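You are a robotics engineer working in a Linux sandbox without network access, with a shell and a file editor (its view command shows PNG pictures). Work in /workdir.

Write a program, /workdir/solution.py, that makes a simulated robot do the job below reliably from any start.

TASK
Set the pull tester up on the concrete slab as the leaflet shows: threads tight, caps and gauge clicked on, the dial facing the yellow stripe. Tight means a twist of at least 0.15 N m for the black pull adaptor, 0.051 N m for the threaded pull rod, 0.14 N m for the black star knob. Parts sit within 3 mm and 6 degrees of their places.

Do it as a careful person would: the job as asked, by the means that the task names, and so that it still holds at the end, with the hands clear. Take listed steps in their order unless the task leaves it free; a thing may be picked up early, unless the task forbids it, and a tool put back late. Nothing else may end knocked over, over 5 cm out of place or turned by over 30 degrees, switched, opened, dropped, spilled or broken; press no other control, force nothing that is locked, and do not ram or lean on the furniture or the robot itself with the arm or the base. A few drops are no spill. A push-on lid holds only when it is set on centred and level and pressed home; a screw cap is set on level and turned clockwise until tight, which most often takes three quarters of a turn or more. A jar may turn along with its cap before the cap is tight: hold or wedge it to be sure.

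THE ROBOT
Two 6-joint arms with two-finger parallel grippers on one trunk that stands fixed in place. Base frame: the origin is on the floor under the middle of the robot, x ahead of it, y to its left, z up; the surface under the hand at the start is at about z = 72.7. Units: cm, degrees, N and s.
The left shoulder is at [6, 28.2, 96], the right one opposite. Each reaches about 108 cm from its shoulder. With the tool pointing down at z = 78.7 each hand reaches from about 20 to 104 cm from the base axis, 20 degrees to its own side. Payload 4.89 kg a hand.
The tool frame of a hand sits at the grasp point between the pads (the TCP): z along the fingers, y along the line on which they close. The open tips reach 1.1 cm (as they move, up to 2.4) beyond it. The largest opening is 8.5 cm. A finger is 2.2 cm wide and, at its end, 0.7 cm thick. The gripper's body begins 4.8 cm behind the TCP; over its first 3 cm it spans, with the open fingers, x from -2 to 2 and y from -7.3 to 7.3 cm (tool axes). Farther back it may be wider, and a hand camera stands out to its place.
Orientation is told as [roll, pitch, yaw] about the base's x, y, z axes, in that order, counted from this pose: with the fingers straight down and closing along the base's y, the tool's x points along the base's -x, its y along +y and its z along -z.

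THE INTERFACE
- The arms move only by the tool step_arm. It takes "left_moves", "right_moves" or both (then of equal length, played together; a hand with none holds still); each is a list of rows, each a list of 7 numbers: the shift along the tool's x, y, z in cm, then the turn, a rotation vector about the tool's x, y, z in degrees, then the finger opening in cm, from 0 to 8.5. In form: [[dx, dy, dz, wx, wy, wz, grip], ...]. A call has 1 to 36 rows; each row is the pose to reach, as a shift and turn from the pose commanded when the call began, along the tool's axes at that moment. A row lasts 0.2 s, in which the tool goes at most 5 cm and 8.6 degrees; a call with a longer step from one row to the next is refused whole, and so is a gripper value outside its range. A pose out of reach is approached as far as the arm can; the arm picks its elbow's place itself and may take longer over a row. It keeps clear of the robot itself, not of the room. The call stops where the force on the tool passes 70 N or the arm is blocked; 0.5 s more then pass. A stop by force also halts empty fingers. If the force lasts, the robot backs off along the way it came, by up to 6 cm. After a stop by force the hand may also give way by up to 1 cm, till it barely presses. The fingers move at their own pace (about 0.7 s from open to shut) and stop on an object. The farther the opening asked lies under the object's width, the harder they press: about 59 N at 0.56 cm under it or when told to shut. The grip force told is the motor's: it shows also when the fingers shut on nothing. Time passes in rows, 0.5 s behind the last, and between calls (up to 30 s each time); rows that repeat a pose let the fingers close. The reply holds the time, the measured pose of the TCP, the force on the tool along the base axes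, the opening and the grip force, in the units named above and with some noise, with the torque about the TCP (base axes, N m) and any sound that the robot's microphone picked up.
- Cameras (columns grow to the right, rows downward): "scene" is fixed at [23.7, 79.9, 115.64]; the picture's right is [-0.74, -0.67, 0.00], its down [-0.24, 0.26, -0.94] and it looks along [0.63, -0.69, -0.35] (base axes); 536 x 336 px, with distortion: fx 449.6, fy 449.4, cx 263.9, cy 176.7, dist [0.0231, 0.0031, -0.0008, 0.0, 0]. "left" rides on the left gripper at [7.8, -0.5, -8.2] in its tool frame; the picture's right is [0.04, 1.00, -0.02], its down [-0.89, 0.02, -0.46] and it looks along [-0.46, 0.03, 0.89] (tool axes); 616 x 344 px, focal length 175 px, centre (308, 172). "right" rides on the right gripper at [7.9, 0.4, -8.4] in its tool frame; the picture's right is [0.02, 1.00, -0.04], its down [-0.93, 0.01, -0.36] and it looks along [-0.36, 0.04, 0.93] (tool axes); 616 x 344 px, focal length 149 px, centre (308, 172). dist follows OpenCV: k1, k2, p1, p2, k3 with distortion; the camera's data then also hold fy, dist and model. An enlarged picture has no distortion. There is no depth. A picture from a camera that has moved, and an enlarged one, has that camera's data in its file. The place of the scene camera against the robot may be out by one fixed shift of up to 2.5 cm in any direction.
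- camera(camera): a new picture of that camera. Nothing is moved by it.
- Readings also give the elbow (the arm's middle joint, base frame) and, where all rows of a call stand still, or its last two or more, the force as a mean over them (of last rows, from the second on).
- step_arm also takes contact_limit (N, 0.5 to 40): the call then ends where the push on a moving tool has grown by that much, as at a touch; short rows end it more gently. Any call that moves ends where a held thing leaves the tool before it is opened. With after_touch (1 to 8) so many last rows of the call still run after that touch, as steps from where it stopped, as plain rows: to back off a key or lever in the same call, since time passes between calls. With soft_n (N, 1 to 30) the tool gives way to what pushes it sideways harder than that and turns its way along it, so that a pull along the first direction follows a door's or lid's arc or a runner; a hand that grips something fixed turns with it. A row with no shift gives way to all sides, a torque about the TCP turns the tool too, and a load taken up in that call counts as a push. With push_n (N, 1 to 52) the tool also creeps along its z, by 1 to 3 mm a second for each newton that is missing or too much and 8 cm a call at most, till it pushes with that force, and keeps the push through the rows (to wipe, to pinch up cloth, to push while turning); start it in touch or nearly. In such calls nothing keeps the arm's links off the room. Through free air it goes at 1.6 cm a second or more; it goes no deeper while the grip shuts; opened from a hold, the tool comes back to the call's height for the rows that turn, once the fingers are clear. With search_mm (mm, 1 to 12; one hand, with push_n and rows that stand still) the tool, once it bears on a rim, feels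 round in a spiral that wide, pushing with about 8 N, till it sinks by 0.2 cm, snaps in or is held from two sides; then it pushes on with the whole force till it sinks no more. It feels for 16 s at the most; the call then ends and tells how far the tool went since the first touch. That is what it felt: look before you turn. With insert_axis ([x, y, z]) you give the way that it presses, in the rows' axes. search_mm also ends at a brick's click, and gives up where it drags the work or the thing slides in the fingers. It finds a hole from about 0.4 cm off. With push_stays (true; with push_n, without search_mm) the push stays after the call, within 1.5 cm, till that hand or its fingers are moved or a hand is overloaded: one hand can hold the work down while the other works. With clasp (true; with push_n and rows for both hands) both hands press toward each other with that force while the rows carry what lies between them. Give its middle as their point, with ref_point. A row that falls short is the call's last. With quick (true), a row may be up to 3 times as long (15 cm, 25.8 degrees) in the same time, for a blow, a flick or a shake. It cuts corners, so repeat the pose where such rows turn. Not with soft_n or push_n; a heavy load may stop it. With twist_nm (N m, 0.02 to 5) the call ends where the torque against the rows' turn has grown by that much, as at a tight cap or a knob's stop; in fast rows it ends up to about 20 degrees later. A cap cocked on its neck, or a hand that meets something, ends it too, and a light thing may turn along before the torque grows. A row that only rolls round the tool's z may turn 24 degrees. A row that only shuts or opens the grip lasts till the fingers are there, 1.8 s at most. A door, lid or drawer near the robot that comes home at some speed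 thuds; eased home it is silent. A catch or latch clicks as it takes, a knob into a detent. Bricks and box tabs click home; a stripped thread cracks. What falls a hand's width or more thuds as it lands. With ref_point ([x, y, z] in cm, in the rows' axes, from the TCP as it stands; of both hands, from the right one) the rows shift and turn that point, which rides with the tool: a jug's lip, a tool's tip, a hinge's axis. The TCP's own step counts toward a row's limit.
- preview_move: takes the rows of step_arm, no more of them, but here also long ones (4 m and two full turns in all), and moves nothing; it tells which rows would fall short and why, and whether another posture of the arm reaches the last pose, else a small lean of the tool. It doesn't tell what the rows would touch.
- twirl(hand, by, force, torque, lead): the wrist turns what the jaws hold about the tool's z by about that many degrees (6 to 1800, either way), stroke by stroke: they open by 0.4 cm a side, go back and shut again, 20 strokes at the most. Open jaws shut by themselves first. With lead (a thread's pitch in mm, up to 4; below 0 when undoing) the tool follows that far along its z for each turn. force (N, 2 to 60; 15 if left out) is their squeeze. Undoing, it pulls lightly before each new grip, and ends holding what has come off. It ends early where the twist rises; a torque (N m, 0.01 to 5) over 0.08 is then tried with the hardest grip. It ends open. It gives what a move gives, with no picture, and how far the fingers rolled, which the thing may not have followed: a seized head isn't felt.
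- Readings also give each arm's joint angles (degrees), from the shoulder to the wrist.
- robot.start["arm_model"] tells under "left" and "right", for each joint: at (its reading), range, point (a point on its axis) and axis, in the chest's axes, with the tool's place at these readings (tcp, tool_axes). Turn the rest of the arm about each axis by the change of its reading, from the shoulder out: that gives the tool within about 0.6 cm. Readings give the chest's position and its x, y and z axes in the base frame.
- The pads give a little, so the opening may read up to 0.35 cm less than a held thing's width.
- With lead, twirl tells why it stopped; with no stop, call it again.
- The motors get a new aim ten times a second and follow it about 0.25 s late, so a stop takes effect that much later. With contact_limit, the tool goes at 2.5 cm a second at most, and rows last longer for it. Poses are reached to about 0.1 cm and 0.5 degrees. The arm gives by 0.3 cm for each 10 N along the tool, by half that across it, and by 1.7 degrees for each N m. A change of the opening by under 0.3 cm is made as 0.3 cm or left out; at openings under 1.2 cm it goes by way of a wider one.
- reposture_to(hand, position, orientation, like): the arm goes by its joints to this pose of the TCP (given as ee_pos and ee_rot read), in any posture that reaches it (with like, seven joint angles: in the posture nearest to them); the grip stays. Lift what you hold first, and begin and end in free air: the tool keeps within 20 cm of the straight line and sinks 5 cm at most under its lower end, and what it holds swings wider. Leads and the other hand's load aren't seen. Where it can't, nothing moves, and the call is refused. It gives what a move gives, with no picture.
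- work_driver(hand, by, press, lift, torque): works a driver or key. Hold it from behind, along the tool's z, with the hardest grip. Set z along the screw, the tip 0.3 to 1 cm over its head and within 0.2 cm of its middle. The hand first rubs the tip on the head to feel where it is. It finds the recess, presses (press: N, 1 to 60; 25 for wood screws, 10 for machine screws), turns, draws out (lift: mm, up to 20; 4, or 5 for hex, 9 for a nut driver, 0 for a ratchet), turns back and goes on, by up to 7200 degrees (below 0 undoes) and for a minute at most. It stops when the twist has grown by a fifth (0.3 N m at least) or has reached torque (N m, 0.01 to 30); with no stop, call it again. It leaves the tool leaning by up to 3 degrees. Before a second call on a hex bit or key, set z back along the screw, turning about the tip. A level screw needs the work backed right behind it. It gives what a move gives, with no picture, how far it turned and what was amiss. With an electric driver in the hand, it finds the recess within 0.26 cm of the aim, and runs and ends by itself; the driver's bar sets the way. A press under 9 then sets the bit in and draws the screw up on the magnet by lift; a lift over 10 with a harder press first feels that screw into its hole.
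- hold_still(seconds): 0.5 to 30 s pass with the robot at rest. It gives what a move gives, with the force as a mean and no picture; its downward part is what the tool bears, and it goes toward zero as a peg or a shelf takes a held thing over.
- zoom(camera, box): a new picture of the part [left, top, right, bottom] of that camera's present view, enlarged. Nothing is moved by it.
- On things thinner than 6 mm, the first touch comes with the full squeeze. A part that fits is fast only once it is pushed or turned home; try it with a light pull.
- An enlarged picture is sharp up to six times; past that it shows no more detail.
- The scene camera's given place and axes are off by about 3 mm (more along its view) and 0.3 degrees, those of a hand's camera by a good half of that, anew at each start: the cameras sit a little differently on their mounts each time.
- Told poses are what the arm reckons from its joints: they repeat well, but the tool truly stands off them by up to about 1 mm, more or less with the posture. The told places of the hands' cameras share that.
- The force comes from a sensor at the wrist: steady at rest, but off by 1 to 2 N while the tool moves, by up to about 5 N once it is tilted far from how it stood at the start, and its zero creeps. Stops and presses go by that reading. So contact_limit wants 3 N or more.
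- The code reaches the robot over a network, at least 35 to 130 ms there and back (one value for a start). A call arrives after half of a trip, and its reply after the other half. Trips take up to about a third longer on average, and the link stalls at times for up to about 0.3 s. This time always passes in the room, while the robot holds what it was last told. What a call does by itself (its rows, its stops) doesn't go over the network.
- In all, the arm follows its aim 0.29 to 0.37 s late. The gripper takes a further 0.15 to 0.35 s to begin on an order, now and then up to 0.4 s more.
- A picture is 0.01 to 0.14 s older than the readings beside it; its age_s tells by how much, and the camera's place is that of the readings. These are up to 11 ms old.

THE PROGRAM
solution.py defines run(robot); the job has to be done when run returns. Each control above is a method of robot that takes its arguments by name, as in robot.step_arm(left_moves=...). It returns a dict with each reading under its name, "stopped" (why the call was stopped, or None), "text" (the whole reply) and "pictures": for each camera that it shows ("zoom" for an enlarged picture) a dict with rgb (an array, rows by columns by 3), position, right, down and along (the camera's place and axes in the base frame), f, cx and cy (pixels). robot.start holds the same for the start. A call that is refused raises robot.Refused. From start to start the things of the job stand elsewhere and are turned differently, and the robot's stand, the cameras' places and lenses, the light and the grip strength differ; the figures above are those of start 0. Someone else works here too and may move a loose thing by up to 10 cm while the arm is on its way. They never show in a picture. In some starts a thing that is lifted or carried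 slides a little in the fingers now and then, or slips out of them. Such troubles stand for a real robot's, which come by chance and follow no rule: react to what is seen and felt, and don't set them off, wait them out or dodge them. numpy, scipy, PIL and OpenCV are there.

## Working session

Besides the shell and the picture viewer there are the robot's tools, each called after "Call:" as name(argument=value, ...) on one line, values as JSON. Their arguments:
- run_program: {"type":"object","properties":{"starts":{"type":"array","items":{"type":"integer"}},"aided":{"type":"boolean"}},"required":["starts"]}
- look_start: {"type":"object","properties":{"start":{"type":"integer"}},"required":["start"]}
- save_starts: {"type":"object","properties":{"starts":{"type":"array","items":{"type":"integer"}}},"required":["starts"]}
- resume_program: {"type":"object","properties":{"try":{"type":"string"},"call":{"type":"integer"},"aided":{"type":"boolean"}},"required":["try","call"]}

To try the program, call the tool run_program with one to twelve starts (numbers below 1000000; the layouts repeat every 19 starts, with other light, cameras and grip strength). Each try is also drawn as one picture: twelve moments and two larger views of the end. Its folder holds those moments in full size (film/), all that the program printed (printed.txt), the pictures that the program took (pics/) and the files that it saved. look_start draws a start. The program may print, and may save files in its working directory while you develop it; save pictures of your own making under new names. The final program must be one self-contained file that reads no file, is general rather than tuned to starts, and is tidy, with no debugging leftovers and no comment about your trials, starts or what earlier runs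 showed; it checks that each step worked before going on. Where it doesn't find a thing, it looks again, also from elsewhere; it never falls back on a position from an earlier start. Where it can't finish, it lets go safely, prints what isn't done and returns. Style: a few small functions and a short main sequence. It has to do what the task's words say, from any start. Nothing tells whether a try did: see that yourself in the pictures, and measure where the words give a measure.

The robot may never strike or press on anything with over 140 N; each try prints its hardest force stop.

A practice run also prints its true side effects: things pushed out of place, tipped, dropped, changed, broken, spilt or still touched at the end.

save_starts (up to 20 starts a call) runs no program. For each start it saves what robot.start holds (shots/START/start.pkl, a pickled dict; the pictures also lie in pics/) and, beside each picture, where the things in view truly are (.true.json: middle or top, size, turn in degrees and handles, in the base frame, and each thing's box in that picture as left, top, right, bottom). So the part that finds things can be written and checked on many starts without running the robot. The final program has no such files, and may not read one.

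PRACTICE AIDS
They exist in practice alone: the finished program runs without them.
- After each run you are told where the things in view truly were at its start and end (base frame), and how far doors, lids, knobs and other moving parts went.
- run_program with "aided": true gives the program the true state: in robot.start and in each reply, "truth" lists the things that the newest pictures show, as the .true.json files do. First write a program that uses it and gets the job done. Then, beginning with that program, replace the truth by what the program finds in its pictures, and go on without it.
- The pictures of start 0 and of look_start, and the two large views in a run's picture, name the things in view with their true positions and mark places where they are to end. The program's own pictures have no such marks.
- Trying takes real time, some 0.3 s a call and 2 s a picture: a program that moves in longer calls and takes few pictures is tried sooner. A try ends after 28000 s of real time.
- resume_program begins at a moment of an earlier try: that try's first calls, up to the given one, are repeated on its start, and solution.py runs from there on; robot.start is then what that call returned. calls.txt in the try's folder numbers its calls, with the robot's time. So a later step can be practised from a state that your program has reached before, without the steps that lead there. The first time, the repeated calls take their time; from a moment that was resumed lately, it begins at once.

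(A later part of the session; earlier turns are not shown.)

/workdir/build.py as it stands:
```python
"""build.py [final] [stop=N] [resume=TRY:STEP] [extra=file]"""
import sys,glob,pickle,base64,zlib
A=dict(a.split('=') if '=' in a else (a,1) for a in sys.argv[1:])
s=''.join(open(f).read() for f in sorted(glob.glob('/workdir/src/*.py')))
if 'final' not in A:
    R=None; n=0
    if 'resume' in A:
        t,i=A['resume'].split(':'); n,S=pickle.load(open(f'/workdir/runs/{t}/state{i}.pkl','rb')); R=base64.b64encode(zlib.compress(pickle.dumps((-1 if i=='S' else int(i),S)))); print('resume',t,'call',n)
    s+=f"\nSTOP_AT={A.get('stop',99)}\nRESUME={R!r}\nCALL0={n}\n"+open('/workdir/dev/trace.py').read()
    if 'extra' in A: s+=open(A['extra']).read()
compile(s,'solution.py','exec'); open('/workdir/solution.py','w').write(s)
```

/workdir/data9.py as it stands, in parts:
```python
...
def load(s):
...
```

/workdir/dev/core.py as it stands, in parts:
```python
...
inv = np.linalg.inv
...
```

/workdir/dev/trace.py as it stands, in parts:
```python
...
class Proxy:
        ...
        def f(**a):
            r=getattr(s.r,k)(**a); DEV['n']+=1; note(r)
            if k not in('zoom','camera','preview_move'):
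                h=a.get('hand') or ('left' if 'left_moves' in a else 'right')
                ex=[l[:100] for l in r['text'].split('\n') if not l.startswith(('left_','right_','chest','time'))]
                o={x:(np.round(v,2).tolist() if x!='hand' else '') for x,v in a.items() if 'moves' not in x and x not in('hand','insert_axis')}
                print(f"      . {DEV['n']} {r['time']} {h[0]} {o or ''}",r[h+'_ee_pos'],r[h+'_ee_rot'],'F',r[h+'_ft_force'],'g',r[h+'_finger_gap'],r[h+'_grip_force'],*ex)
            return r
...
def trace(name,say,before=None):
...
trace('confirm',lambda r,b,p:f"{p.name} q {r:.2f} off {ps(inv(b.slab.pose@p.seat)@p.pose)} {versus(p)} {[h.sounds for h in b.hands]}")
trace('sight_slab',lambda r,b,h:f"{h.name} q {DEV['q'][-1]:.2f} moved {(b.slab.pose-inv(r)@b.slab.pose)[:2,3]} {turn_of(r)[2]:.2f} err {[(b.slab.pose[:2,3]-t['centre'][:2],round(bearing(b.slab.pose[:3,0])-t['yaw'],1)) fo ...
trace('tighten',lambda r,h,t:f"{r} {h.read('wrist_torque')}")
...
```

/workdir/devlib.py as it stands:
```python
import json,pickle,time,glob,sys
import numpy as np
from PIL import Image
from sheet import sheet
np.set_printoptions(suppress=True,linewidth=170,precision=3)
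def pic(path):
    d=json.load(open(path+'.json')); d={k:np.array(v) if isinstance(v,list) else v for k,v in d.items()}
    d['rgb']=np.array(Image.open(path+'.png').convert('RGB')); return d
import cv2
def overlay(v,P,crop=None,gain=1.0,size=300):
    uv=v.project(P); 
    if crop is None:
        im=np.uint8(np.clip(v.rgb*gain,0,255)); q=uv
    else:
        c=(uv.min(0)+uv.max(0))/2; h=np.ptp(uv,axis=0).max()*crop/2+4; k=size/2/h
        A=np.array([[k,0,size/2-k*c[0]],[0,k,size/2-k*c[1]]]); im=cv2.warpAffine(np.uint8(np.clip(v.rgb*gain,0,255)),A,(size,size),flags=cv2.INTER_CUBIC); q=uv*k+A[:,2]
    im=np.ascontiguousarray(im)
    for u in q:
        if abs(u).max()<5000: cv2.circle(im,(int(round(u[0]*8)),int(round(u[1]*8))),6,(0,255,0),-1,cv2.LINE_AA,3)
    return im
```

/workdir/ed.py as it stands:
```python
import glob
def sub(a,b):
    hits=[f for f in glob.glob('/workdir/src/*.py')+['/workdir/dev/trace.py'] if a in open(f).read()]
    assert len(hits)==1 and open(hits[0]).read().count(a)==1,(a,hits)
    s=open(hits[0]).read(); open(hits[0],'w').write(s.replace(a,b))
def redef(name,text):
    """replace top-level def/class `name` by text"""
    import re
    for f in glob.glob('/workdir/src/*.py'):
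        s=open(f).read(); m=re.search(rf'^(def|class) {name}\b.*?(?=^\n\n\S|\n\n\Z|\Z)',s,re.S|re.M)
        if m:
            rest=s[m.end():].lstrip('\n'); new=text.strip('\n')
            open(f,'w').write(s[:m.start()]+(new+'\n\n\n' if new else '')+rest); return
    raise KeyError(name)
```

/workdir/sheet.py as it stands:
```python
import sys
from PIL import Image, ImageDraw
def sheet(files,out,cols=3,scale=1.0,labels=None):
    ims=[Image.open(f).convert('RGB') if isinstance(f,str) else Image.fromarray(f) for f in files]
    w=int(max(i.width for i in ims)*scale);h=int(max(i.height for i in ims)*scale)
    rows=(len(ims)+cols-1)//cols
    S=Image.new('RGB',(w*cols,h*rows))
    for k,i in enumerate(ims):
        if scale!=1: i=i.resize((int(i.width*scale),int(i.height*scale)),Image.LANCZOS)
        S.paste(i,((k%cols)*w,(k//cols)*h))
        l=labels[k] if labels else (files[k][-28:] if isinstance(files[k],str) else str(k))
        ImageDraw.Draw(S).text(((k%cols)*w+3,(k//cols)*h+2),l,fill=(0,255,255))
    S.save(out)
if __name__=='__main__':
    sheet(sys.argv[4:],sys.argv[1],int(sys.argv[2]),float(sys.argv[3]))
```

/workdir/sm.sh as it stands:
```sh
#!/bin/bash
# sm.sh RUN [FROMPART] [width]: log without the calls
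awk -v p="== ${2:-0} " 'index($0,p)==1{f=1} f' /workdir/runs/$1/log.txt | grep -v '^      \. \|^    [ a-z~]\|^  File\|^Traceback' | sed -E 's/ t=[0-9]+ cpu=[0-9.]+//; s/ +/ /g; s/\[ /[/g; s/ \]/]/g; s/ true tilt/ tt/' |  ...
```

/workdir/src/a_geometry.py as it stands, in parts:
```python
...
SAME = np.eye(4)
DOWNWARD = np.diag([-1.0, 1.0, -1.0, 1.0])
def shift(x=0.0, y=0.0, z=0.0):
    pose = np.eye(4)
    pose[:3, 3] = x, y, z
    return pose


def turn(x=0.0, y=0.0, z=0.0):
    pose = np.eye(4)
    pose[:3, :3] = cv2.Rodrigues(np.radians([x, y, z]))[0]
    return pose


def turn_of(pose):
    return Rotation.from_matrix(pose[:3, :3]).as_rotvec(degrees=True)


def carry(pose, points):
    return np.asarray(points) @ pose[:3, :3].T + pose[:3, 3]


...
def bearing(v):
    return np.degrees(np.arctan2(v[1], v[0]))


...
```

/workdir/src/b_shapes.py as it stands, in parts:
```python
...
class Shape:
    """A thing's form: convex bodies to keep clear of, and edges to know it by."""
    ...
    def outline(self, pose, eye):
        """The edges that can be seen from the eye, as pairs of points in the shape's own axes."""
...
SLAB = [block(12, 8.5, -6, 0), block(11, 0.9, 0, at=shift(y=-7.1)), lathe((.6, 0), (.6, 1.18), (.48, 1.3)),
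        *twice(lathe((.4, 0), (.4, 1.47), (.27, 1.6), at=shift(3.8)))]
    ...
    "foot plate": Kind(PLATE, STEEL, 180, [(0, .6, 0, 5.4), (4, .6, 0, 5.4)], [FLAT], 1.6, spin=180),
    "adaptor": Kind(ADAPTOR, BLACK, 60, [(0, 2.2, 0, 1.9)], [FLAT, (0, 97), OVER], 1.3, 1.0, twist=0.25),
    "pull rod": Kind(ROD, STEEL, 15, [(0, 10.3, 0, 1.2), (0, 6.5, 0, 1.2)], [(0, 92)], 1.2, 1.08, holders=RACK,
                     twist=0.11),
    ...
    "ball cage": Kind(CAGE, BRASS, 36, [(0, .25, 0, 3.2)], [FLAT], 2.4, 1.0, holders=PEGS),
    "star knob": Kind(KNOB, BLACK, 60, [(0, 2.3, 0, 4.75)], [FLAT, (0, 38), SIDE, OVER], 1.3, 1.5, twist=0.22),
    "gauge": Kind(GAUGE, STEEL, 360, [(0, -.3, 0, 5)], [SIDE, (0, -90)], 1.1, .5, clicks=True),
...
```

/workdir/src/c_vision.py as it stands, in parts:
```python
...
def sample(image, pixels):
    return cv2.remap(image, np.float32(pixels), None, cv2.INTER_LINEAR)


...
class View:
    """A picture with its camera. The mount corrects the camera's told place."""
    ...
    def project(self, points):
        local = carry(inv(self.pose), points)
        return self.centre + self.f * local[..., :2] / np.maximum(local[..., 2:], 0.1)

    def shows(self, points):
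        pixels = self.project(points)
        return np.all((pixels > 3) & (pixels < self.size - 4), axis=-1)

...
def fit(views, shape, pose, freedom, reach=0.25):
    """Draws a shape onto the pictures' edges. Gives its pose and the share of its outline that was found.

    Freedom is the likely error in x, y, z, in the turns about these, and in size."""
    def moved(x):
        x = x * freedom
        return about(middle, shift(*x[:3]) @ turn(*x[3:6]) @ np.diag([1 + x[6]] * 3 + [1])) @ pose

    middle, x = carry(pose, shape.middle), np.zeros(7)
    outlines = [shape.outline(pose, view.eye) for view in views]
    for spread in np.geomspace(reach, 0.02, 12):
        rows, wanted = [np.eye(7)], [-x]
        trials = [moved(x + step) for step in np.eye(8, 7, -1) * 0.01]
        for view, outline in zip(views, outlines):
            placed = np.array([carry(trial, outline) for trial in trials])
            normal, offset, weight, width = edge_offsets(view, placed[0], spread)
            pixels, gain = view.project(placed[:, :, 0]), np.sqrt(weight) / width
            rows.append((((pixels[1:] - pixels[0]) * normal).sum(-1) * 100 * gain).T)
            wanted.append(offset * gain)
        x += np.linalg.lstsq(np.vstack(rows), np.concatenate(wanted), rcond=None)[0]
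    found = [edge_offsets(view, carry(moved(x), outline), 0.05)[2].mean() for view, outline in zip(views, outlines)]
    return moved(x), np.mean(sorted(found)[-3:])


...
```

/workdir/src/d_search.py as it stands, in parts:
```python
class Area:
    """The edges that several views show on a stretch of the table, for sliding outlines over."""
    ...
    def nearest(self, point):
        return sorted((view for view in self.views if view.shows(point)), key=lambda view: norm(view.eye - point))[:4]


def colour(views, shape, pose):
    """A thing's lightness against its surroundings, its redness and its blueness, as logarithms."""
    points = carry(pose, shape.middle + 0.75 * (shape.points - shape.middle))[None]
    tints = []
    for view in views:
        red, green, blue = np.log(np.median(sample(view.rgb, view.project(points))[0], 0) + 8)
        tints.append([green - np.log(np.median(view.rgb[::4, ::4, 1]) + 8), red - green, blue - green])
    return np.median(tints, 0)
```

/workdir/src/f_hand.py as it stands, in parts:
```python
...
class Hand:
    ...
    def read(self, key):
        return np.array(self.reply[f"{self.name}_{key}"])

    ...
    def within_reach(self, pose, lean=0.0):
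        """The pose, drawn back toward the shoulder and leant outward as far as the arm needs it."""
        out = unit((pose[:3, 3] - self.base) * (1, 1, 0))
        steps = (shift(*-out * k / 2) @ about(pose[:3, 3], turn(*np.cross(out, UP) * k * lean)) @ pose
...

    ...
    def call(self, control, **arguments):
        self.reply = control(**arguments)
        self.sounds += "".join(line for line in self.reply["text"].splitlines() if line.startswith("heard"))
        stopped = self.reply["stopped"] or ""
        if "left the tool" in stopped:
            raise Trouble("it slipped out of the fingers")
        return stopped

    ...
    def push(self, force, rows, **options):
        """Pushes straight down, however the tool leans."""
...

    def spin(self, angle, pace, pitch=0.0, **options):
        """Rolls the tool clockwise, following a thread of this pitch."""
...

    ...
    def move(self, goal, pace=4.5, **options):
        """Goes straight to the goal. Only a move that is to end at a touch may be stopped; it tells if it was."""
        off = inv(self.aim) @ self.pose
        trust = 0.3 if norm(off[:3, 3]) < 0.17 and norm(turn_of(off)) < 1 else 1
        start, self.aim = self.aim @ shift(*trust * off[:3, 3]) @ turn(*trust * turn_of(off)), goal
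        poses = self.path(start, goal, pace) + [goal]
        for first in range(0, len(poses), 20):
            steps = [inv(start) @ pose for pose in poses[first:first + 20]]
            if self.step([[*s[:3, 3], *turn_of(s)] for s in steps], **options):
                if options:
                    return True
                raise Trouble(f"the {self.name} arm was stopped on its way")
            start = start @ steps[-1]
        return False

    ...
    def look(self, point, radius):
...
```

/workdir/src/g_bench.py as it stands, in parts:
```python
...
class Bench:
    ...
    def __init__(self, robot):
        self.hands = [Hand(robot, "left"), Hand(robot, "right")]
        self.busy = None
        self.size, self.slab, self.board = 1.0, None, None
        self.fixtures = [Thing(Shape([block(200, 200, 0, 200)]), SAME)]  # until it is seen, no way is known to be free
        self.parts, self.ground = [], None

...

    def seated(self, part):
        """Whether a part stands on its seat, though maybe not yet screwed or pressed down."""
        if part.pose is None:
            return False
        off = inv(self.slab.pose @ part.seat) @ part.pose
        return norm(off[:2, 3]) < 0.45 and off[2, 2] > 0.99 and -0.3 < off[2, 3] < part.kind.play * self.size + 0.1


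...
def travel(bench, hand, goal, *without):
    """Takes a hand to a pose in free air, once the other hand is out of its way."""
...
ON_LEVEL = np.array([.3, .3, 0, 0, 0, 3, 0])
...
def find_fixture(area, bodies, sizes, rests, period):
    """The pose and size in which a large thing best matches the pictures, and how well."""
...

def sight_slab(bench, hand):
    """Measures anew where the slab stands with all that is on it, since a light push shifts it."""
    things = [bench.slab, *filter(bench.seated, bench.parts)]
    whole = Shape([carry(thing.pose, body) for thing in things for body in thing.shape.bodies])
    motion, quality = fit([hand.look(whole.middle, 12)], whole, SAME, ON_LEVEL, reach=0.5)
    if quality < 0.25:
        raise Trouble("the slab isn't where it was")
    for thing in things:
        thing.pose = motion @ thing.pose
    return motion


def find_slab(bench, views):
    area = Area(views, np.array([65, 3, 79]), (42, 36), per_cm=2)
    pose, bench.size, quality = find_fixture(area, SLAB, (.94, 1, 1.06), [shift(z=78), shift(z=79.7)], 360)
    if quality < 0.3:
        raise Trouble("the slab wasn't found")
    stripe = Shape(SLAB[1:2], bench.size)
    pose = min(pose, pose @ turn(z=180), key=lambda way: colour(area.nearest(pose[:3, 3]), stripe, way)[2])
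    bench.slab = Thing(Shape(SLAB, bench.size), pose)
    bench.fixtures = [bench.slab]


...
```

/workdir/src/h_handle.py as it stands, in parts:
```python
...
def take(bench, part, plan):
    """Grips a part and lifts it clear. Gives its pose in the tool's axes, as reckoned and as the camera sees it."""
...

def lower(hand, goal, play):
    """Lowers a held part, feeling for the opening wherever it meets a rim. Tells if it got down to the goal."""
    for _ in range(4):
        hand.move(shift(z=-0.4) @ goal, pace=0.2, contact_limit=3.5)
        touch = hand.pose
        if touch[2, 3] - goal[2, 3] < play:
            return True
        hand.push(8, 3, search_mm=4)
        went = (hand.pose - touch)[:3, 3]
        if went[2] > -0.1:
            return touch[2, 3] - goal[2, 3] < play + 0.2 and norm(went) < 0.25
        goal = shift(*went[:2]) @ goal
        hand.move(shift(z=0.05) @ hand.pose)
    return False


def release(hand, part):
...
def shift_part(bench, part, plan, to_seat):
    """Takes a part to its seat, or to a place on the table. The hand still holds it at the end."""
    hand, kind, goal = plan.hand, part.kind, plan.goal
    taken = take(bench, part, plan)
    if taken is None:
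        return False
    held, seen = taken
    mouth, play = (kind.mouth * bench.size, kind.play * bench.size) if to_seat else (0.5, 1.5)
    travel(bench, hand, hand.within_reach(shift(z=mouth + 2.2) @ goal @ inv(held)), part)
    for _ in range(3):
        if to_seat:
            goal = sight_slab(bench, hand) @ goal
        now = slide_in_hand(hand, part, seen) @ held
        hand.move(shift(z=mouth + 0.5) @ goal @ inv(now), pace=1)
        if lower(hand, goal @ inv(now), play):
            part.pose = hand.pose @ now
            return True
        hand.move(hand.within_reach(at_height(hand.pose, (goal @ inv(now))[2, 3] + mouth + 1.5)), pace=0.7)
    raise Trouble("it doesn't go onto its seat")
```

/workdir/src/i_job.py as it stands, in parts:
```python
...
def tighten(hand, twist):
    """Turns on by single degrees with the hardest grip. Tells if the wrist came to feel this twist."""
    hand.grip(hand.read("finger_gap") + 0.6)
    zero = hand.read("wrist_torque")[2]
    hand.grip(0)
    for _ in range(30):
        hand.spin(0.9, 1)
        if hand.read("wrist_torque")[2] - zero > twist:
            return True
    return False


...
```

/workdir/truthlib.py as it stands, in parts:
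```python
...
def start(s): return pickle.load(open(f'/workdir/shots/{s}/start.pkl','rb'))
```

```bash
cd /workdir && sed 's/stopped in row.*: the force.*/TOUCH/' runs/018_start16/log.txt | cut -c1-170
```

```text
    [('adaptor', [65.9, 10.1, 81.4], -152.0, 0), ('rod', [66.0, 10.1, 89.5], -59.0, 0), ('slab', [65.9, 10.1, 77.7], -65.0, 0)]
0.7,0,0 408.7 [66.62 10.1  94.16] [ 0.   0.  24.7] F [-0.7 -0.5  1.6] T 0.01 g 1.15 64.5 TOUCH
0,-0.7,0 413.0 [65.92  9.37 94.15] [ 0.   0.  24.7] F [-0.3 -0.5  1. ] T 0.01 g 1.15 64.6 TOUCH
-0.4,0,0 417.4 [65.57 10.13 94.14] [ 0.1  0.  24.7] F [-0.6 -0.6  0.9] T 0.0 g 1.15 64.5 TOUCH
0,0.4,0 421.8 [65.9  10.56 94.13] [ 0.   0.  24.7] F [-1.  -0.4  0.9] T 0.0 g 1.15 64.6 TOUCH
-0.2,0,0 425.7 [65.82 10.06 94.3 ] [ 0.   0.  24.7] F [ 1.3 -0.1  0. ] T 0.0 g 1.15 64.3 TOUCH
0,-0.2,0 429.6 [65.82 10.02 94.31] [ 0.   0.  24.7] F [-1.2  1.8  0.6] T -0.01 g 1.15 64.7 TOUCH
0,0.2,0 433.6 [65.96 10.25 94.34] [ 0.   0.  24.7] F [-0.4 -0.6  1. ] T 0.0 g 1.15 64.4 TOUCH
0.2,0,0 437.4 [66.09 10.19 94.33] [ 0.   0.  24.7] F [-0.2 -0.6  0.7] T 0.0 g 1.15 64.5 TOUCH
0,0,0 441.3 [65.94 10.1  94.34] [ 0.1  0.2 24.7] F [1.  0.8 0.1] T 0.0 g 1.12 64.8 TOUCH
    [('adaptor', [66.1, 10.2, 81.4], -152.0, 0), ('rod', [66.0, 10.1, 89.2], -56.0, 0)]
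0,0,90 447.4 [66.04 10.02 94.36] [  0.    0.  114.5] F [ 0.2 -0.6 -1.7] T -0.01 g 1.12 65.1 TOUCH
    [('adaptor', [66.0, 10.1, 81.4], -152.0, 0), ('rod', [66.0, 10.1, 89.2], 38.0, 0)]
0,0,-90 456.3 [65.93 10.14 94.37] [  0.   -0.2 -65.2] F [2.5 0.5 0.5] T 0.0 g 1.12 64.9 TOUCH
    [('adaptor', [66.0, 10.1, 81.4], -152.0, 0), ('rod', [66.0, 10.1, 89.2], -143.0, 0)]
0,0,-170 462.1 [65.99  9.94 94.51] [  -0.5    0.3 -144.3] F [-0.3 -0.4 -0.8] T -0.02 g 1.12 64.8   
    [('adaptor', [66.0, 10.1, 81.4], -152.0, 0), ('rod', [66.0, 10.0, 89.3], 139.0, 1)]
0,0,0 470.9 [65.92 10.07 94.37] [ 0.  -0.1 24.4] F [-1.3 -1.4  0. ] T -0.02 g 1.12 64.8 TOUCH
    [('adaptor', [66.0, 10.1, 81.4], -152.0, 0), ('rod', [66.0, 10.1, 89.2], -53.0, 0)]
push 475.9 [65.93 10.1  94.37] [ 0.   0.1 24.9] F [-1.3 -1.3  8.6] T -0.01 g 1.12 64.7   
    [('adaptor', [66.0, 10.1, 81.4], -152.0, 0), ('rod', [66.0, 10.1, 89.2], -52.0, 0)]
roll 481.4 [65.96 10.17 94.32] [  0.1   0.2 -95.1] F [0.2 1.7 7.4] T 0.01 g 1.12 64.5   
    [('rod', [66.0, 10.1, 89.1], -172.0, 0)]
roll 496.5 [65.97 10.13 94.24] [  0.1   0.2 -95.1] F [0.1 2.7 0.1] T -0.01 g 1.12 27.6   
roll 511.2 [65.96 10.09 94.13] [  0.1   0.  -95.3] F [-0.7 -0.1  2.9] T 0.01 g 1.12 28.2   
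roll 525.8 [65.98 10.1  93.89] [ -0.1   0.1 -95.2] F [-0.7 -0.8  0.2] T -0.01 g 1.12 28.9   
    [('rod', [66.0, 10.1, 88.9], 8.0, 0)]
roll 540.5 [65.97 10.13 93.81] [ -0.1   0.1 -95.3] F [-1.  -0.4  0.6] T -0.01 g 1.12 28.9   
roll 555.5 [65.99 10.09 93.68] [  0.    0.  -95.4] F [-1.3 -0.1  0.3] T -0.01 g 1.12 28.8   
roll 570.3 [65.97 10.09 93.49] [ -0.2   0.  -95.3] F [-0.5 -0.4  0. ] T -0.01 g 1.12 28.7   
    [('rod', [66.0, 10.1, 88.6], -173.0, 0)]
roll 589.7 [65.99 10.1  93.39] [ -0.2   0.1 -95.1] F [-0.4 -0.4 -0.3] T -0.02 g 1.12 29.7   
roll 604.5 [66.   10.11 93.32] [ -0.3   0.1 -95.4] F [-0.5 -0.7  2.7] T -0.01 g 1.12 29.1   
roll 620.1 [65.99 10.09 93.09] [ -0.2   0.2 -95.1] F [-0.5 -0.4  0.2] T -0.01 g 1.12 29.1   
    [('rod', [66.0, 10.1, 88.3], 7.0, 0)]
roll 635.1 [66.   10.09 93.01] [ -0.2   0.1 -95.1] F [-0.7 -0.7  0.4] T -0.02 g 1.12 29.8   
roll 649.7 [65.98 10.09 92.91] [ -0.1   0.  -95. ] F [-0.8 -1.3  0.3] T 0.0 g 1.12 29.1   
roll 664.5 [65.96 10.07 92.71] [  0.1  -0.1 -95. ] F [-0.2 -3.   0.4] T -0.02 g 1.12 29.2   
    [('rod', [66.0, 10.1, 88.1], -173.0, 0)]
roll 679.3 [65.97 10.05 92.47] [  0.   -0.2 -95.2] F [-0.5 -2.8  0.7] T -0.01 g 1.12 29.4   
roll 694.5 [66.01 10.08 92.41] [  0.1  -0.2 -60.3] F [-0.6 -1.1  0.2] T -0.06 g 1.12 29.1 stopped in row 30 (right hand): the torque grew by the amoun  
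hard 696.2 [66.02 10.08 92.41] [  0.1  -0.1 -60.2] F [-1.  -0.4  0.3] T -0.02 g 1.12 59.7   
    [('rod', [66.0, 10.1, 87.9], -139.0, 0), ('slab', [66.0, 10.1, 77.7], -65.0, 0)]
0.04 0.05 0.05 0.05 0.05 0.05 0.04 0.03 0.39 open 705.8 [66.01 10.06 92.41] [  0.   -0.1 -69.1] F [-0.8  0.   0.9] T -0.02 g 2.03 0.1   
    [('rod', [66.0, 10.1, 87.9], -146.0, 0), ('slab', [66.0, 10.1, 77.7], -65.0, 0)]
```

```bash
cd /workdir
cat >> devlib.py <<'EOF'
def source():
    g={}; exec(''.join(open(f).read() for f in sorted(glob.glob('/workdir/src/*.py'))),g); return g
def zooms(run):
    """call number -> picture path"""
    calls=[int(l.split()[0]) for l in open(f'/workdir/runs/{run}/calls.txt') if l.split()[-1]=='zoom']
    files=sorted(glob.glob(f'/workdir/runs/{run}/pics/*_zoom.png'),key=lambda f:int(f.split('/')[-1].split('_')[0]))
    return dict(zip(calls[len(calls)-len(files):],[f[:-4] for f in files]))
def bench_of(g,run,i='S'):
    n,S=pickle.load(open(f'/workdir/runs/{run}/state{i}.pkl','rb')); st=int(run.split('start')[1])
    class R: start=pickle.load(open(f'/workdir/shots/{st%38}/start.pkl','rb'))
    b=g['Bench'](R); b.size=S['size']; b.ground=S['ground']; b.fixtures=[g['Thing'](g['Shape'](*m),p) for m,p in S['fixtures']]; b.slab=b.fixtures[0]; b.board=b.fixtures[S['board']]
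    for h,(m,a,o) in zip(b.hands,S['hands']):
        h.mount,h.opening=m,o
        if h.name==S['busy']: b.busy=h
    b.parts=g['list_parts'](b.size)
    for p,q in zip(b.parts,S['parts']): p.pose=q
    b.call=n; return b
def view_of(g,b,run,call):
    side=[l.split()[3] for l in open(f'/workdir/runs/{run}/log.txt') if l.startswith('      . ') and int(l.split()[1])<call][-1]
    return g['View'](pic(zooms(run)[call]),b.hands[side=='r'].mount)
EOF
cat > e2.py <<'EOF'
from ed import *
sub("""        start, self.aim = self.aim @ shift(*trust * off[:3, 3]) @ turn(*trust * turn_of(off)), goal
""","""        start = self.aim @ shift(*trust * off[:3, 3]) @ turn(*trust * turn_of(off))
""")
sub("""            start = start @ steps[-1]
""","""            start = self.aim = start @ steps[-1]
""")
sub("""        self.reply = control(**arguments)
""","""        self.reply = control(**arguments)
        self.aim = self.pose
""")
sub("1.3, 1.0, twist=0.25","1.3, 1.6, twist=0.25")
sub("[(0, 92)], 1.2, 1.08,","[(0, 92)], 1.4, 1.7,")
sub("1.3, 1.5, twist=0.22","1.5, 1.9, twist=0.22")
sub("""    for _ in range(30):
        hand.spin(0.9, 1)""","""    for _ in range(60):
        hand.spin(0.4, 1)""")
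redef('lower','''
def lower(hand, goal, play):
    """Lowers a held part, feeling for the opening wherever it meets a rim. Tells if it came to bear near the goal."""
    for _ in range(4):
        touched = hand.move(shift(z=-0.6) @ goal, pace=0.2, contact_limit=3.5)
        touch = hand.pose
        if touch[2, 3] - goal[2, 3] < play:
            return touched
        hand.push(8, 3, search_mm=4)
        went = (hand.pose - touch)[:3, 3]
        if went[2] > -0.1:
            break
        goal = shift(*went[:2]) @ goal
        hand.move(shift(z=0.1) @ hand.pose)
    return False
''')
sub("""    outlines = [shape.outline(pose, view.eye) for view in views]
""","""    outlines = [shape.outline(pose, view.eye) for view in views]
    shown = [view.shows(carry(pose, outline[:, 0])) for view, outline in zip(views, outlines)]
    outlines = [outline[inside] if inside.mean() > 0.3 else outline for outline, inside in zip(outlines, shown)]
""")
sub("""def sight_slab(bench, hand):""","""def sight_slab(bench, hand, screen=()):""")
sub("""    motion, quality = fit([hand.look(whole.middle, 12)]""","""    whole.hulls += screen
    motion, quality = fit([hand.look(whole.middle, 12)]""")
sub("goal = sight_slab(bench, hand) @ goal","goal = sight_slab(bench, hand, [hull @ inv(hand.pose @ held) for hull in part.shape.hulls]) @ goal")
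sub("trace('sight_slab',lambda r,b,h:","trace('sight_slab',lambda r,b,h,*a:")
EOF
python3 e2.py; cat > t12.py <<'EOF'
from devlib import *
g=source(); globals().update(g); ims=[]
for run,call in (('017_start1',129),('017_start3',125),('017_start6',129),('017_start7',120)):
    b=bench_of(g,run); v=view_of(g,b,run,call); p=b.parts[0]
    whole=Shape([carry(b.slab.pose,x) for x in b.slab.shape.bodies]); P=shift(z=1.6*b.size+2.2)@b.slab.pose
    whole.hulls+=[h@inv(P) for h in p.shape.hulls]
    m,q=fit([v],whole,SAME,ON_LEVEL,reach=.5); print(q,(m@b.slab.pose-b.slab.pose)[:3,3],turn_of(m), [round(fit([v],whole,shift(*d),ON_LEVEL,reach=.5)[1],2) for d in ((5,0),(0,5),(-4,4),(2,2),(1,0),(0,1))])
    ims.append(overlay(v,carry(m,whole.outline(SAME,v.eye)[:,0])))
sheet(ims,'v1.jpg',2,.9)
EOF
python3 t12.py
```

```text
0.40498527826625735 [-0.1    0.148  0.   ] [0.    0.    0.084] [np.float64(0.14), np.float64(0.35), np.float64(0.22), np.float64(0.31), np.float64(0.2), np.float64(0.39)]
0.194080090058732 [0.167 0.184 0.   ] [ 0.     0.    -1.438] [np.float64(0.28), np.float64(0.05), np.float64(0.08), np.float64(0.16), np.float64(0.33), np.float64(0.34)]
0.38272673969115534 [-0.048  0.397  0.   ] [0.    0.    0.322] [np.float64(0.21), np.float64(0.4), np.float64(0.12), np.float64(0.24), np.float64(0.17), np.float64(0.38)]
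0.47553148265946255 [-0.056  0.093  0.   ] [0.    0.    0.151] [np.float64(0.2), np.float64(0.23), np.float64(0.09), np.float64(0.29), np.float64(0.16), np.float64(0.47)]
```

View /workdir/v1.jpg

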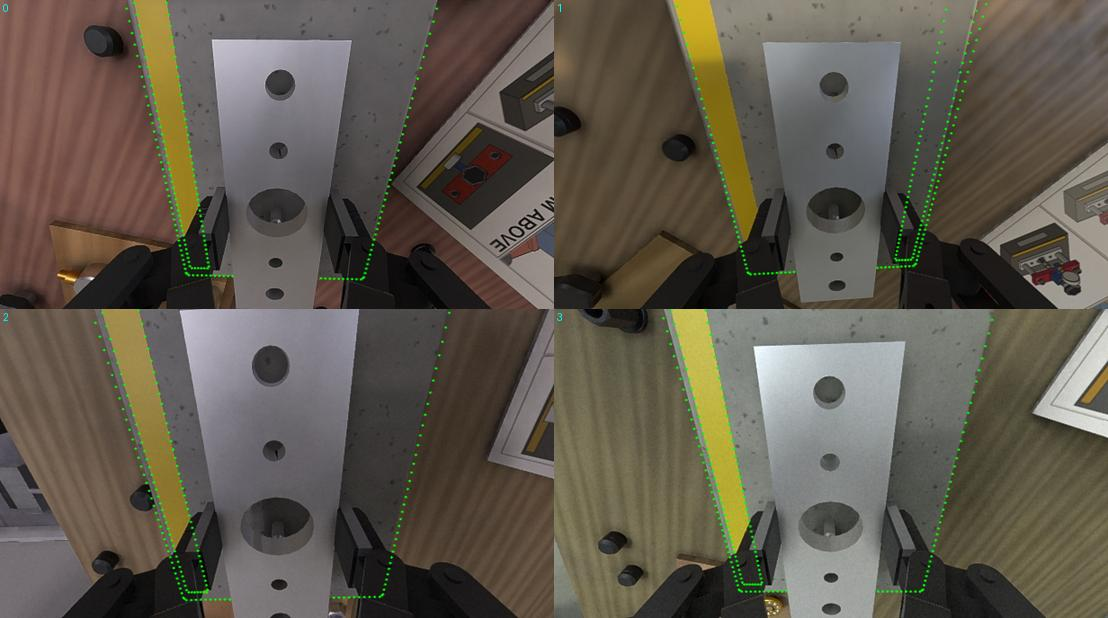

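```bash
cd /workdir && grep -h "find_fixture\|measure_slab" runs/017_start3/log.txt | head -3 | cut -c1-200; cat > t13.py <<'EOF'
from devlib import *
g=source(); globals().update(g); ims=[]
for run in ('017_start3','017_start7'):
    Z=zooms(run); views=[View(pic(Z[k])) for k in sorted(Z)[:12]]
    area = Area(views, np.array([65, 3, 79]), (42, 36), per_cm=2)
    pose, size, quality = find_fixture(area, SLAB, (.94, 1, 1.06), [shift(z=78), shift(z=79.7)], 360)
    stripe = Shape(SLAB[1:2], size); print(pose[:3,3],bearing(pose[:3,0]),size,quality)
    for way in (pose,pose@turn(z=180)): print(colour(area.nearest(pose[:3,3]),stripe,way))
    ims+=[overlay(v,carry(pose,Shape(SLAB,size).outline(pose,v.eye)[:,0]),crop=1.2) for v in area.nearest(pose[:3,3])]
sheet(ims,'v1.jpg',4)
EOF
python3 t13.py
```

```text
  find_fixture [38 t=40 cpu=2.9] [59.44  8.18 77.73] yaw -54.8 tilt 0.0 size 0.934 q 0.54
  measure_slab [53 t=67 cpu=0.8] right [59.42  8.2  78.15] yaw 125.5 tilt 0.0 size 0.9305 mount [-0.18  0.01  0.04] [-0.25  0.03 -0.27] true [([59.4, 8.1, 76.1], -55.0, 0.9375, 78.12)]
  measure_slab [70 t=99 cpu=0.9] left [59.38  8.19 78.11] yaw 125.2 tilt 0.0 size 0.9316 mount [ 0.14  0.04 -0.32] [-0.02 -0.15  0.02] true [([59.4, 8.1, 76.1], -55.0, 0.9375, 78.12)]
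[59.442  8.178 77.74 ] -54.811790660977294 0.9335991485897737 0.6529901796374137
[-2.419  0.     0.   ]
[ 0.072  0.015 -0.058]
[63.616  6.893 78.357] -75.31732526644016 1.0019327219205176 0.6869596814841938
[ 0.489  0.052 -0.955]
[ 0.23  -0.032 -0.05 ]
```

```bash
cd /workdir && cat > e3.py <<'EOF'
from ed import *
redef('colour','''
def colour(views, shape, pose):
    """A thing's lightness against its surroundings, its redness and its blueness, as logarithms."""
    points = carry(pose, shape.middle + 0.75 * (shape.points - shape.middle))
    tints = []
    for view in views:
        red, green, blue = np.log(sample(view.rgb, view.project(points[None]))[0, view.shows(points)] + 8.0).T
        tints += zip(green - np.log(np.median(view.rgb[::4, ::4, 1]) + 8), red - green, blue - green)
    return np.median(tints or [(9, 9, 9)], 0)
''')
sub("""    pose = min(pose, pose @ turn(z=180), key=lambda way: colour(area.nearest(pose[:3, 3]), stripe, way)[2])""",
"""    pose = min(pose, pose @ turn(z=180), key=lambda way: colour(views, stripe, way)[2])""")
sub("def sight_slab(bench, hand, screen=()):","def sight_slab(bench, hand):")
sub("""    whole.hulls += screen
""","")
sub("""        thing.pose = motion @ thing.pose
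    return motion
""","""        thing.pose = motion @ thing.pose
    bench.sighted_by = hand
    return motion


def look_over_slab(bench, hand):
    top = max(carry(thing.pose, thing.shape.points)[:, 2].max() for thing in bench.tester())
    hand.opening = 8.5
    travel(bench, hand, hand.within_reach(shift(*bench.slab.pose[:2, 3] + (4, 0), top + 6) @ DOWNWARD, lean=1))
    return sight_slab(bench, hand)
""")
sub("""    things = [bench.slab, *filter(bench.seated, bench.parts)]
""","""    things = bench.tester()
""")
sub("""    def seated(self, part):""","""    def tester(self):
        return [self.slab, *filter(self.seated, self.parts)]

    def seated(self, part):""")
sub("        self.busy = None\n","        self.busy = self.sighted_by = None\n")
sub("""        if to_seat:
            goal = sight_slab(bench, hand, [hull @ inv(hand.pose @ held) for hull in part.shape.hulls]) @ goal
""","")
sub("""    taken = take(bench, part, plan)
""","""    if to_seat and bench.sighted_by is not hand:
        goal = look_over_slab(bench, hand) @ goal
    taken = take(bench, part, plan)
""")
EOF
python3 e3.py; python3 t13.py; python3 build.py
```

```text
[59.442  8.178 77.74 ] -54.811790660977294 0.9335991485897737 0.6529901796374137
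[ 0.329  0.16  -1.304]
[ 0.083  0.01  -0.058]
[63.616  6.893 78.357] -75.31732526644016 1.0019327219205176 0.6869596814841938
[ 0.468  0.053 -0.972]
[ 0.23  -0.031 -0.057]
```

Call:
run_program(starts=[1,3,6,16], aided=true)

```text
start 1: the program ran to its end; ended at 1339 s after 782 calls; force stops 0; side effects: none; picture: runs/019_start1/film.png
truly, at the start (base frame, cm): tester foot plate middle [40.7, 12.5, 73.2], turned -99.0 degrees; red tester bridge middle [52.5, 25.9, 73.7], turned -101.0 degrees; blue load cell middle [61.8, 11.7, 74.0], turned -161.0 degrees; tester leg middle [59.9, -27.7, 78.7], turned 24.0 degrees; bearing washer middle [52.6, -30.0, 74.5], turned -76.0 degrees; tester leg middle [61.2, -32.8, 78.7], turned -52.0 degrees; bearing washer middle [54.1, -36.0, 74.5], turned 94.0 degrees; brass ball cage middle [55.7, -42.0, 74.6], turned -60.0 degrees; black pull adaptor middle [79.3, -12.2, 74.2], turned 80.0 degrees; threaded pull rod middle [62.5, -37.9, 80.0], turned -76.0 degrees; black star knob middle [38.7, -46.0, 74.2], turned 154.0 degrees; load gauge middle [46.7, -34.7, 74.6], turned 97.0 degrees; black leg cap middle [42.3, -7.6, 73.5], turned 17.0 degrees; black leg cap middle [75.8, -27.7, 73.5], turned 135.0 degrees; concrete test slab middle [57.7, -8.4, 76.3], turned -61.0 degrees; tester parts board middle [54.1, -38.0, 73.9], turned -76.0 degrees
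truly, at the end (base frame, cm): tester foot plate middle [57.6, -8.4, 78.9], turned -61.0 degrees; red tester bridge middle [57.6, -8.4, 86.1], turned 118.0 degrees; blue load cell middle [55.5, -9.5, 87.9], turned -62.0 degrees; tester leg middle [54.6, -2.7, 83.0], turned 20.0 degrees; bearing washer middle [57.6, -8.3, 89.5], turned -59.0 degrees; tester leg middle [60.7, -14.1, 83.0], turned -72.0 degrees; bearing washer middle [57.6, -8.4, 90.5], turned 114.0 degrees; brass ball cage middle [57.7, -8.4, 90.0], turned -26.0 degrees; black pull adaptor middle [57.6, -8.4, 79.9], turned -78.0 degrees; threaded pull rod middle [57.6, -8.4, 86.2], turned -141.0 degrees; black star knob middle [57.6, -8.4, 92.3], turned 34.0 degrees; load gauge middle [52.5, -11.1, 91.6], turned -62.0 degrees; black leg cap middle [60.7, -14.2, 87.4], turned -31.0 degrees; black leg cap middle [54.6, -2.7, 87.4], turned 118.0 degrees; tester parts board middle [54.1, -38.0, 73.9], turned -76.0 degrees

start 3: the program ran to its end; ended at 503 s after 258 calls; force stops 0; side effects: none; picture: runs/019_start3/film.png
truly, at the start (base frame, cm): tester foot plate middle [45.8, 26.5, 73.1], turned -93.0 degrees; red tester bridge middle [61.8, 41.0, 73.5], turned 144.0 degrees; blue load cell middle [64.0, 30.7, 73.9], turned -127.0 degrees; tester leg middle [67.3, -18.9, 78.4], turned -106.0 degrees; bearing washer middle [60.0, -17.2, 74.4], turned 69.0 degrees; tester leg middle [65.9, -23.8, 78.4], turned -106.0 degrees; bearing washer middle [56.6, -28.9, 74.4], turned -106.0 degrees; brass ball cage middle [58.3, -23.1, 74.4], turned 64.0 degrees; black pull adaptor middle [77.0, 0.7, 74.0], turned 160.0 degrees; threaded pull rod middle [64.5, -28.8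, 79.7], turned -129.0 degrees; black star knob middle [45.3, -22.3, 74.0], turned -47.0 degrees; load gauge middle [79.1, -16.0, 73.6], turned -46.0 degrees; black leg cap middle [48.9, 0.5, 73.3], turned 85.0 degrees; black leg cap middle [40.7, -2.2, 73.3], turned 15.0 degrees; concrete test slab middle [59.4, 8.1, 76.1], turned -55.0 degrees; tester parts board middle [57.3, -24.7, 73.8], turned -106.0 degrees
truly, at the end (base frame, cm): tester foot plate middle [59.5, 8.1, 78.7], turned -55.0 degrees; red tester bridge middle [61.8, 41.0, 73.5], turned 144.0 degrees; blue load cell middle [64.0, 30.7, 73.9], turned -127.0 degrees; tester leg middle [67.3, -18.9, 78.4], turned -106.0 degrees; bearing washer middle [60.0, -17.2, 74.4], turned 69.0 degrees; tester leg middle [65.9, -23.8, 78.4], turned -106.0 degrees; bearing washer middle [56.6, -28.9, 74.4], turned -106.0 degrees; brass ball cage middle [58.3, -23.1, 74.4], turned 64.0 degrees; black pull adaptor middle [59.5, 8.1, 79.7], turned -67.0 degrees; threaded pull rod middle [59.5, 8.1, 86.7], turned 167.0 degrees; black star knob middle [45.3, -22.3, 74.0], turned -47.0 degrees; load gauge middle [79.1, -16.0, 73.6], turned -46.0 degrees; black leg cap middle [48.9, 0.5, 73.3], turned 85.0 degrees; black leg cap middle [40.7, -2.2, 73.3], turned 15.0 degrees; concrete test slab middle [59.5, 8.1, 76.1], turned -55.0 degrees; tester parts board middle [57.3, -24.7, 73.8], turned -106.0 degrees

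start 6: the program ran to its end; ended at 495 s after 263 calls; force stops 0; side effects: none; picture: runs/019_start6/film.png
truly, at the start (base frame, cm): tester foot plate middle [48.4, 27.9, 74.3], turned 62.0 degrees; red tester bridge middle [61.3, 33.8, 74.8], turned -77.0 degrees; blue load cell middle [77.3, 23.4, 75.2], turned -89.0 degrees; tester leg middle [75.6, -25.8, 80.4], turned 5.0 degrees; bearing washer middle [65.8, -15.5, 75.8], turned 107.0 degrees; tester leg middle [74.9, -19.9, 80.4], turned 92.0 degrees; bearing washer middle [66.6, -22.5, 75.8], turned -100.0 degrees; brass ball cage middle [67.4, -29.4, 75.8], turned 101.0 degrees; black pull adaptor middle [51.9, -38.6, 75.4], turned 19.0 degrees; threaded pull rod middle [74.3, -14.1, 81.9], turned 100.0 degrees; black star knob middle [57.5, -23.5, 76.4], turned -135.0 degrees; load gauge middle [63.1, -42.8, 74.9], turned -101.0 degrees; black leg cap middle [53.3, -1.6, 74.6], turned -164.0 degrees; black leg cap middle [46.9, -11.3, 74.6], turned -129.0 degrees; concrete test slab middle [66.1, 4.5, 77.7], turned -84.0 degrees; tester parts board middle [66.3, -24.7, 75.1], turned -84.0 degrees
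truly, at the end (base frame, cm): tester foot plate middle [66.0, 4.5, 80.7], turned -84.0 degrees; red tester bridge middle [61.3, 33.8, 74.8], turned -77.0 degrees; blue load cell middle [77.3, 23.4, 75.2], turned -89.0 degrees; tester leg middle [75.6, -25.8, 80.4], turned 5.0 degrees; bearing washer middle [65.8, -15.5, 75.8], turned 107.0 degrees; tester leg middle [74.9, -19.9, 80.4], turned 92.0 degrees; bearing washer middle [66.6, -22.5, 75.8], turned -100.0 degrees; brass ball cage middle [67.4, -29.4, 75.8], turned 101.0 degrees; black pull adaptor middle [66.0, 4.6, 81.8], turned -86.0 degrees; threaded pull rod middle [66.0, 4.6, 90.0], turned 100.0 degrees; black star knob middle [57.5, -23.5, 76.4], turned -135.0 degrees; load gauge middle [63.1, -42.8, 74.9], turned -101.0 degrees; black leg cap middle [53.3, -1.6, 74.6], turned -164.0 degrees; black leg cap middle [46.9, -11.3, 74.6], turned -129.0 degrees; concrete test slab middle [66.0, 4.6, 77.7], turned -84.0 degrees; pull tester leaflet middle [93.1, 25.8, 86.6], turned -85.0 degrees

start 16: the program ran to its end; ended at 453 s after 267 calls; force stops 0; side effects: none; picture: runs/019_start16/film.png
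truly, at the start (base frame, cm): tester foot plate middle [49.2, 28.7, 74.5], turned -81.0 degrees; red tester bridge middle [70.4, 37.6, 75.0], turned 77.0 degrees; blue load cell middle [45.2, 45.1, 75.3], turned 171.0 degrees; tester leg middle [72.8, -20.2, 80.1], turned -88.0 degrees; bearing washer middle [64.9, -20.9, 75.9], turned 80.0 degrees; tester leg middle [72.9, -25.6, 80.1], turned -87.0 degrees; bearing washer middle [65.3, -33.7, 75.9], turned 97.0 degrees; brass ball cage middle [65.1, -27.3, 75.9], turned -88.0 degrees; black pull adaptor middle [54.2, -9.1, 75.5], turned 21.0 degrees; threaded pull rod middle [73.1, -31.0, 81.5], turned -88.0 degrees; black star knob middle [48.3, -36.2, 75.5], turned -19.0 degrees; load gauge middle [84.9, -16.4, 75.0], turned -127.0 degrees; black leg cap middle [47.3, -8.4, 74.8], turned -71.0 degrees; black leg cap middle [50.0, -16.0, 74.8], turned 179.0 degrees; concrete test slab middle [66.0, 10.1, 77.7], turned -65.0 degrees; tester parts board middle [64.7, -29.3, 75.3], turned -88.0 degrees
truly, at the end (base frame, cm): tester foot plate middle [66.0, 10.1, 80.4], turned -65.0 degrees; red tester bridge middle [70.4, 37.6, 75.0], turned 77.0 degrees; blue load cell middle [45.2, 45.1, 75.3], turned 171.0 degrees; tester leg middle [72.8, -20.2, 80.1], turned -88.0 degrees; bearing washer middle [64.9, -20.9, 75.9], turned 80.0 degrees; tester leg middle [72.9, -25.6, 80.1], turned -87.0 degrees; bearing washer middle [65.3, -33.7, 75.9], turned 97.0 degrees; brass ball cage middle [65.1, -27.3, 75.9], turned -88.0 degrees; black pull adaptor middle [65.9, 10.1, 81.4], turned -152.0 degrees; threaded pull rod middle [65.9, 10.1, 89.2], turned -64.0 degrees; black star knob middle [48.3, -36.2, 75.5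], turned -19.0 degrees; load gauge middle [84.9, -16.4, 75.0], turned -127.0 degrees; black leg cap middle [47.3, -8.4, 74.8], turned -71.0 degrees; black leg cap middle [50.0, -16.0, 74.8], turned 179.0 degrees; concrete test slab middle [65.9, 10.1, 77.7], turned -65.0 degrees; pull tester leaflet middle [93.1, 31.6, 87.3], turned -100.0 degrees
```

```bash
cd /workdir; ./sm.sh 019_start1 2 | grep -v "sight_slab \[\|plan_seating\|inspect \[" ; for s in 3 6 16; do ./sm.sh 019_start$s 2 | grep -v "sight_slab \[\|plan_seating" | head -8; done
```

```text
== 2 pull rod call 233 t=412.6
 slide_in_hand [246] pull rod q [0.57 0.61 0.61] [0. 0. 0.] [0. 0. 0.] err [0.07 0.12 0.05] tt 0
 lower [248] True off [-0.02 -0.01 0.92]
 tighten [311] True [-0.02 0. 0.2]
 confirm [315] pull rod q 0.62 off [-0.01 -0.02 0.02] yaw 0.6 tilt 0.0 err [0.08 0.06 0.01] tt 0 ['', '']
== 3 leg call 315 t=609.7
 slide_in_hand [328] leg q [0.68 0.72 0.66] [0. 0. 0.] [0. 0. 0.] err [0.03 0.07 0.04] tt 1
 lower [330] True off [0.03 -0.01 0.05]
 confirm [334] leg q 0.71 off [0. 0.02 0.12] yaw 3.1 tilt 0.0 err [0.03 0.17 0.08] tt 0 ['', '']
== 4 leg call 334 t=640.5
 slide_in_hand [346] leg q [0.66 0.66 0.64] [0. 0. 0.] [0. 0. 0.] err [0.1 0.13 -0.04] tt 1
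 lower [348] True off [-0.03 0.02 0.03]
 confirm [352] leg q 0.69 off [-0.02 0.03 0.07] yaw 4.2 tilt 0.0 err [0.07 0.09 0.02] tt 0 ['', '']
== 5 bridge call 352 t=666.6
 slide_in_hand [368] bridge q [0.63 0.6 0.46] SLID [0.01 0.02 0.07] [-0. 0.15 0.03] err [0.01 0.02 -0.06] tt 0
 lower [371] True off [0.03 0.03 -0.]
 confirm [375] bridge q 0.63 off [0.01 0.01 -0.05] yaw 0.2 tilt 0.0 err [-0.04 -0.03 -0.1] tt 0 ['', '']
== 6 cap call 375 t=708.5
 slide_in_hand [392] cap q [0.85 0.8 0.64] SLID [0.02 0.02 -0.09] [0.03 0.47 0.] err [0.03 0.06 0.08] tt 0
 lower [394] True off [0.02 0.02 0.27]
 confirm [410] cap q 0.78 off [-0.01 0.01 0.07] yaw -1.7 tilt 0.0 err [0.06 0.07 0.06] tt 0 ['', 'heard: snap']
== 7 cap call 410 t=759.6
 slide_in_hand [422] cap q [0.82 0.83 0.66] SLID [0. 0.03 0.04] [0.01 -0.22 -0.] err [0.18 -0.01 -0.06] tt 1
 lower [424] True off [-0.01 -0.06 0.15]
 confirm [440] cap q 0.69 off [0. 0.04 0.15] yaw 1.8 tilt 0.0 err [-0. 0.15 0.13] tt 0 ['', 'heard: snap']
== 8 load cell call 440 t=801.4
 slide_in_hand [452] load cell q [0.81 0.77 0.61] SLID [-0.02 0.02 -0.09] [0. 0.47 -0.03] err [0.06 0.13 0.07] tt 0
 lower [455] True off [0.06 0.04 0.13]
 confirm [459] load cell q 0.72 off [-0.01 -0.01 0.16] yaw 0.5 tilt 0.0 err [0.05 0.08 0.16] tt 0 ['', '']
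== 9 washer call 459 t=832.7
 slide_in_hand [472] washer q [0.87 0.85 0.84] [0. 0. 0.] [0. 0. 0.] err [0.02 0.13 0.03] tt 1
 lower [474] True off [-0.03 -0.04 0.63]
 confirm [478] washer q 0.63 off [0. 0. 0.] yaw 0.0 tilt 0.0 err [0.07 0.09 -0.02] tt 0 ['', '']
== 10 ball cage call 478 t=858.6
 slide_in_hand [491] ball cage q [0.79 0.79 0.68] SLID [-0.02 -0. -0.04] [-0.01 -1.05 0.01] err [0.02 0.04 0.04] tt 0
 lower [493] True off [-0.04 0. 0.67]
 confirm [497] ball cage q 0.69 off [-0.02 0. 0.02] yaw 36.9 tilt 0.0 err [0.04 0.02 -0.01] tt 0 ['', '']
== 11 washer call 497 t=885.0
 slide_in_hand [509] washer q [0.85 0.79 0.78] [0. 0. 0.] [0. 0. 0.] err [0.09 0.04 0.01] tt 0
 lower [511] True off [-0.04 -0.01 0.56]
 confirm [515] washer q 0.67 off [-0. 0. -0.04] yaw 0.0 tilt 0.0 err [0.14 0.11 -0.02] tt 0 ['', '']
== 12 star knob call 515 t=910.6
 slide_in_hand [527] star knob q [0.76 0.72 0.64] [0. 0. 0.] [0. 0. 0.] err [0.07 0.08 0.04] tt 0
 lower [529] True off [-0.03 -0.04 0.93]
 tighten [656] False [-0.02 -0.07 0.16]
 tighten [723] False [0.03 -0.03 0.22]
 tighten [732] True [0.19 -0.12 0.23]
 confirm [736] star knob q 0.78 off [-0.01 -0.03 0.09] yaw 6.0 tilt 0.0 err [0.08 0.1 0.07] tt 0 ['', '']
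== 13 gauge call 736 t=1245.2
 slide_in_hand [747] gauge q [0.69 0.62 0.59] [0. 0. 0.] [0. 0. 0.] err [0.09 0.12 0.07] tt 1
 lower [752] True off [-0.01 -0.04 0.13]
 confirm [780] gauge q 0.58 off [-0. -0. -0.06] yaw -2.8 tilt 0.0 err [0. 0.06 0.01] tt 0 ['', 'heard: snap']
END done
== 2 pull rod call 198 t=370.9
 inspect [207] pull rod q [0.56 0.56 0.32] [64.48 -28.73 73.99] yaw -35.7 tilt 0.0 err [-0.02 0.07 -0.01] tt 0
 slide_in_hand [216] pull rod q [0.53 0.65 0.63] [0. 0. 0.] [0. 0. 0.] err [0.03 0.02 0.04] tt 0
 lower [218] True off [0.06 0.03 1.22]
The pull rod: it slipped out of the fingers.
 search [258] pull rod q 0.36 None TRUE [([59.5, 8.1, 86.7], 0), ([59.5, 8.1, 89.3], 0)]
 persist !! the pull rod isn't in place [258] fits [0.12 0.14 0.14]
 _run(robot)
== 2 pull rod call 232 t=448.8
 inspect [236] pull rod q [0.44 0.49 0.29] [74.38 -14.07 75.3] yaw 55.7 tilt 0.0 err [0.08 0.03 -0.08] tt 0
 slide_in_hand [244] pull rod q [0.44 0.43 0.52] [0. 0. 0.] [0. 0. 0.] err [0.09 -0.04 -0.06] tt 0
 lower [246] True off [0.03 0. 1.17]
The pull rod: it slipped out of the fingers.
 search [263] pull rod q 0.36 None TRUE [([66.0, 4.6, 90.0], 0), ([65.9, 4.6, 92.5], 0)]
 persist !! the pull rod isn't in place [263] fits [0.25 0.25 0.25]
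 _run(robot)
== 2 pull rod call 222 t=383.6
 inspect [231] pull rod q [0.48 0.48 0.28] [73.11 -31.02 75.52] yaw -62.3 tilt 0.0 err [0.01 -0.02 0.] tt 0
 slide_in_hand [240] pull rod q [0.46 0.54 0.45] [0. 0. 0.] [0. 0. 0.] err [0.12 -0.11 -0.07] tt 0
 lower [242] True off [0.03 -0.01 1.3]
The pull rod: it slipped out of the fingers.
 search [257] pull rod q 0.47 [82.2 23.91 76.24] yaw 81.8 tilt 92.0 err [15.45 7.89 -13.17] tt 0
 plan_relay !! neither hand has a way to take it [257] fits [0.28 0.25 0.25]
The pull rod: neither hand has a way to take it.
```

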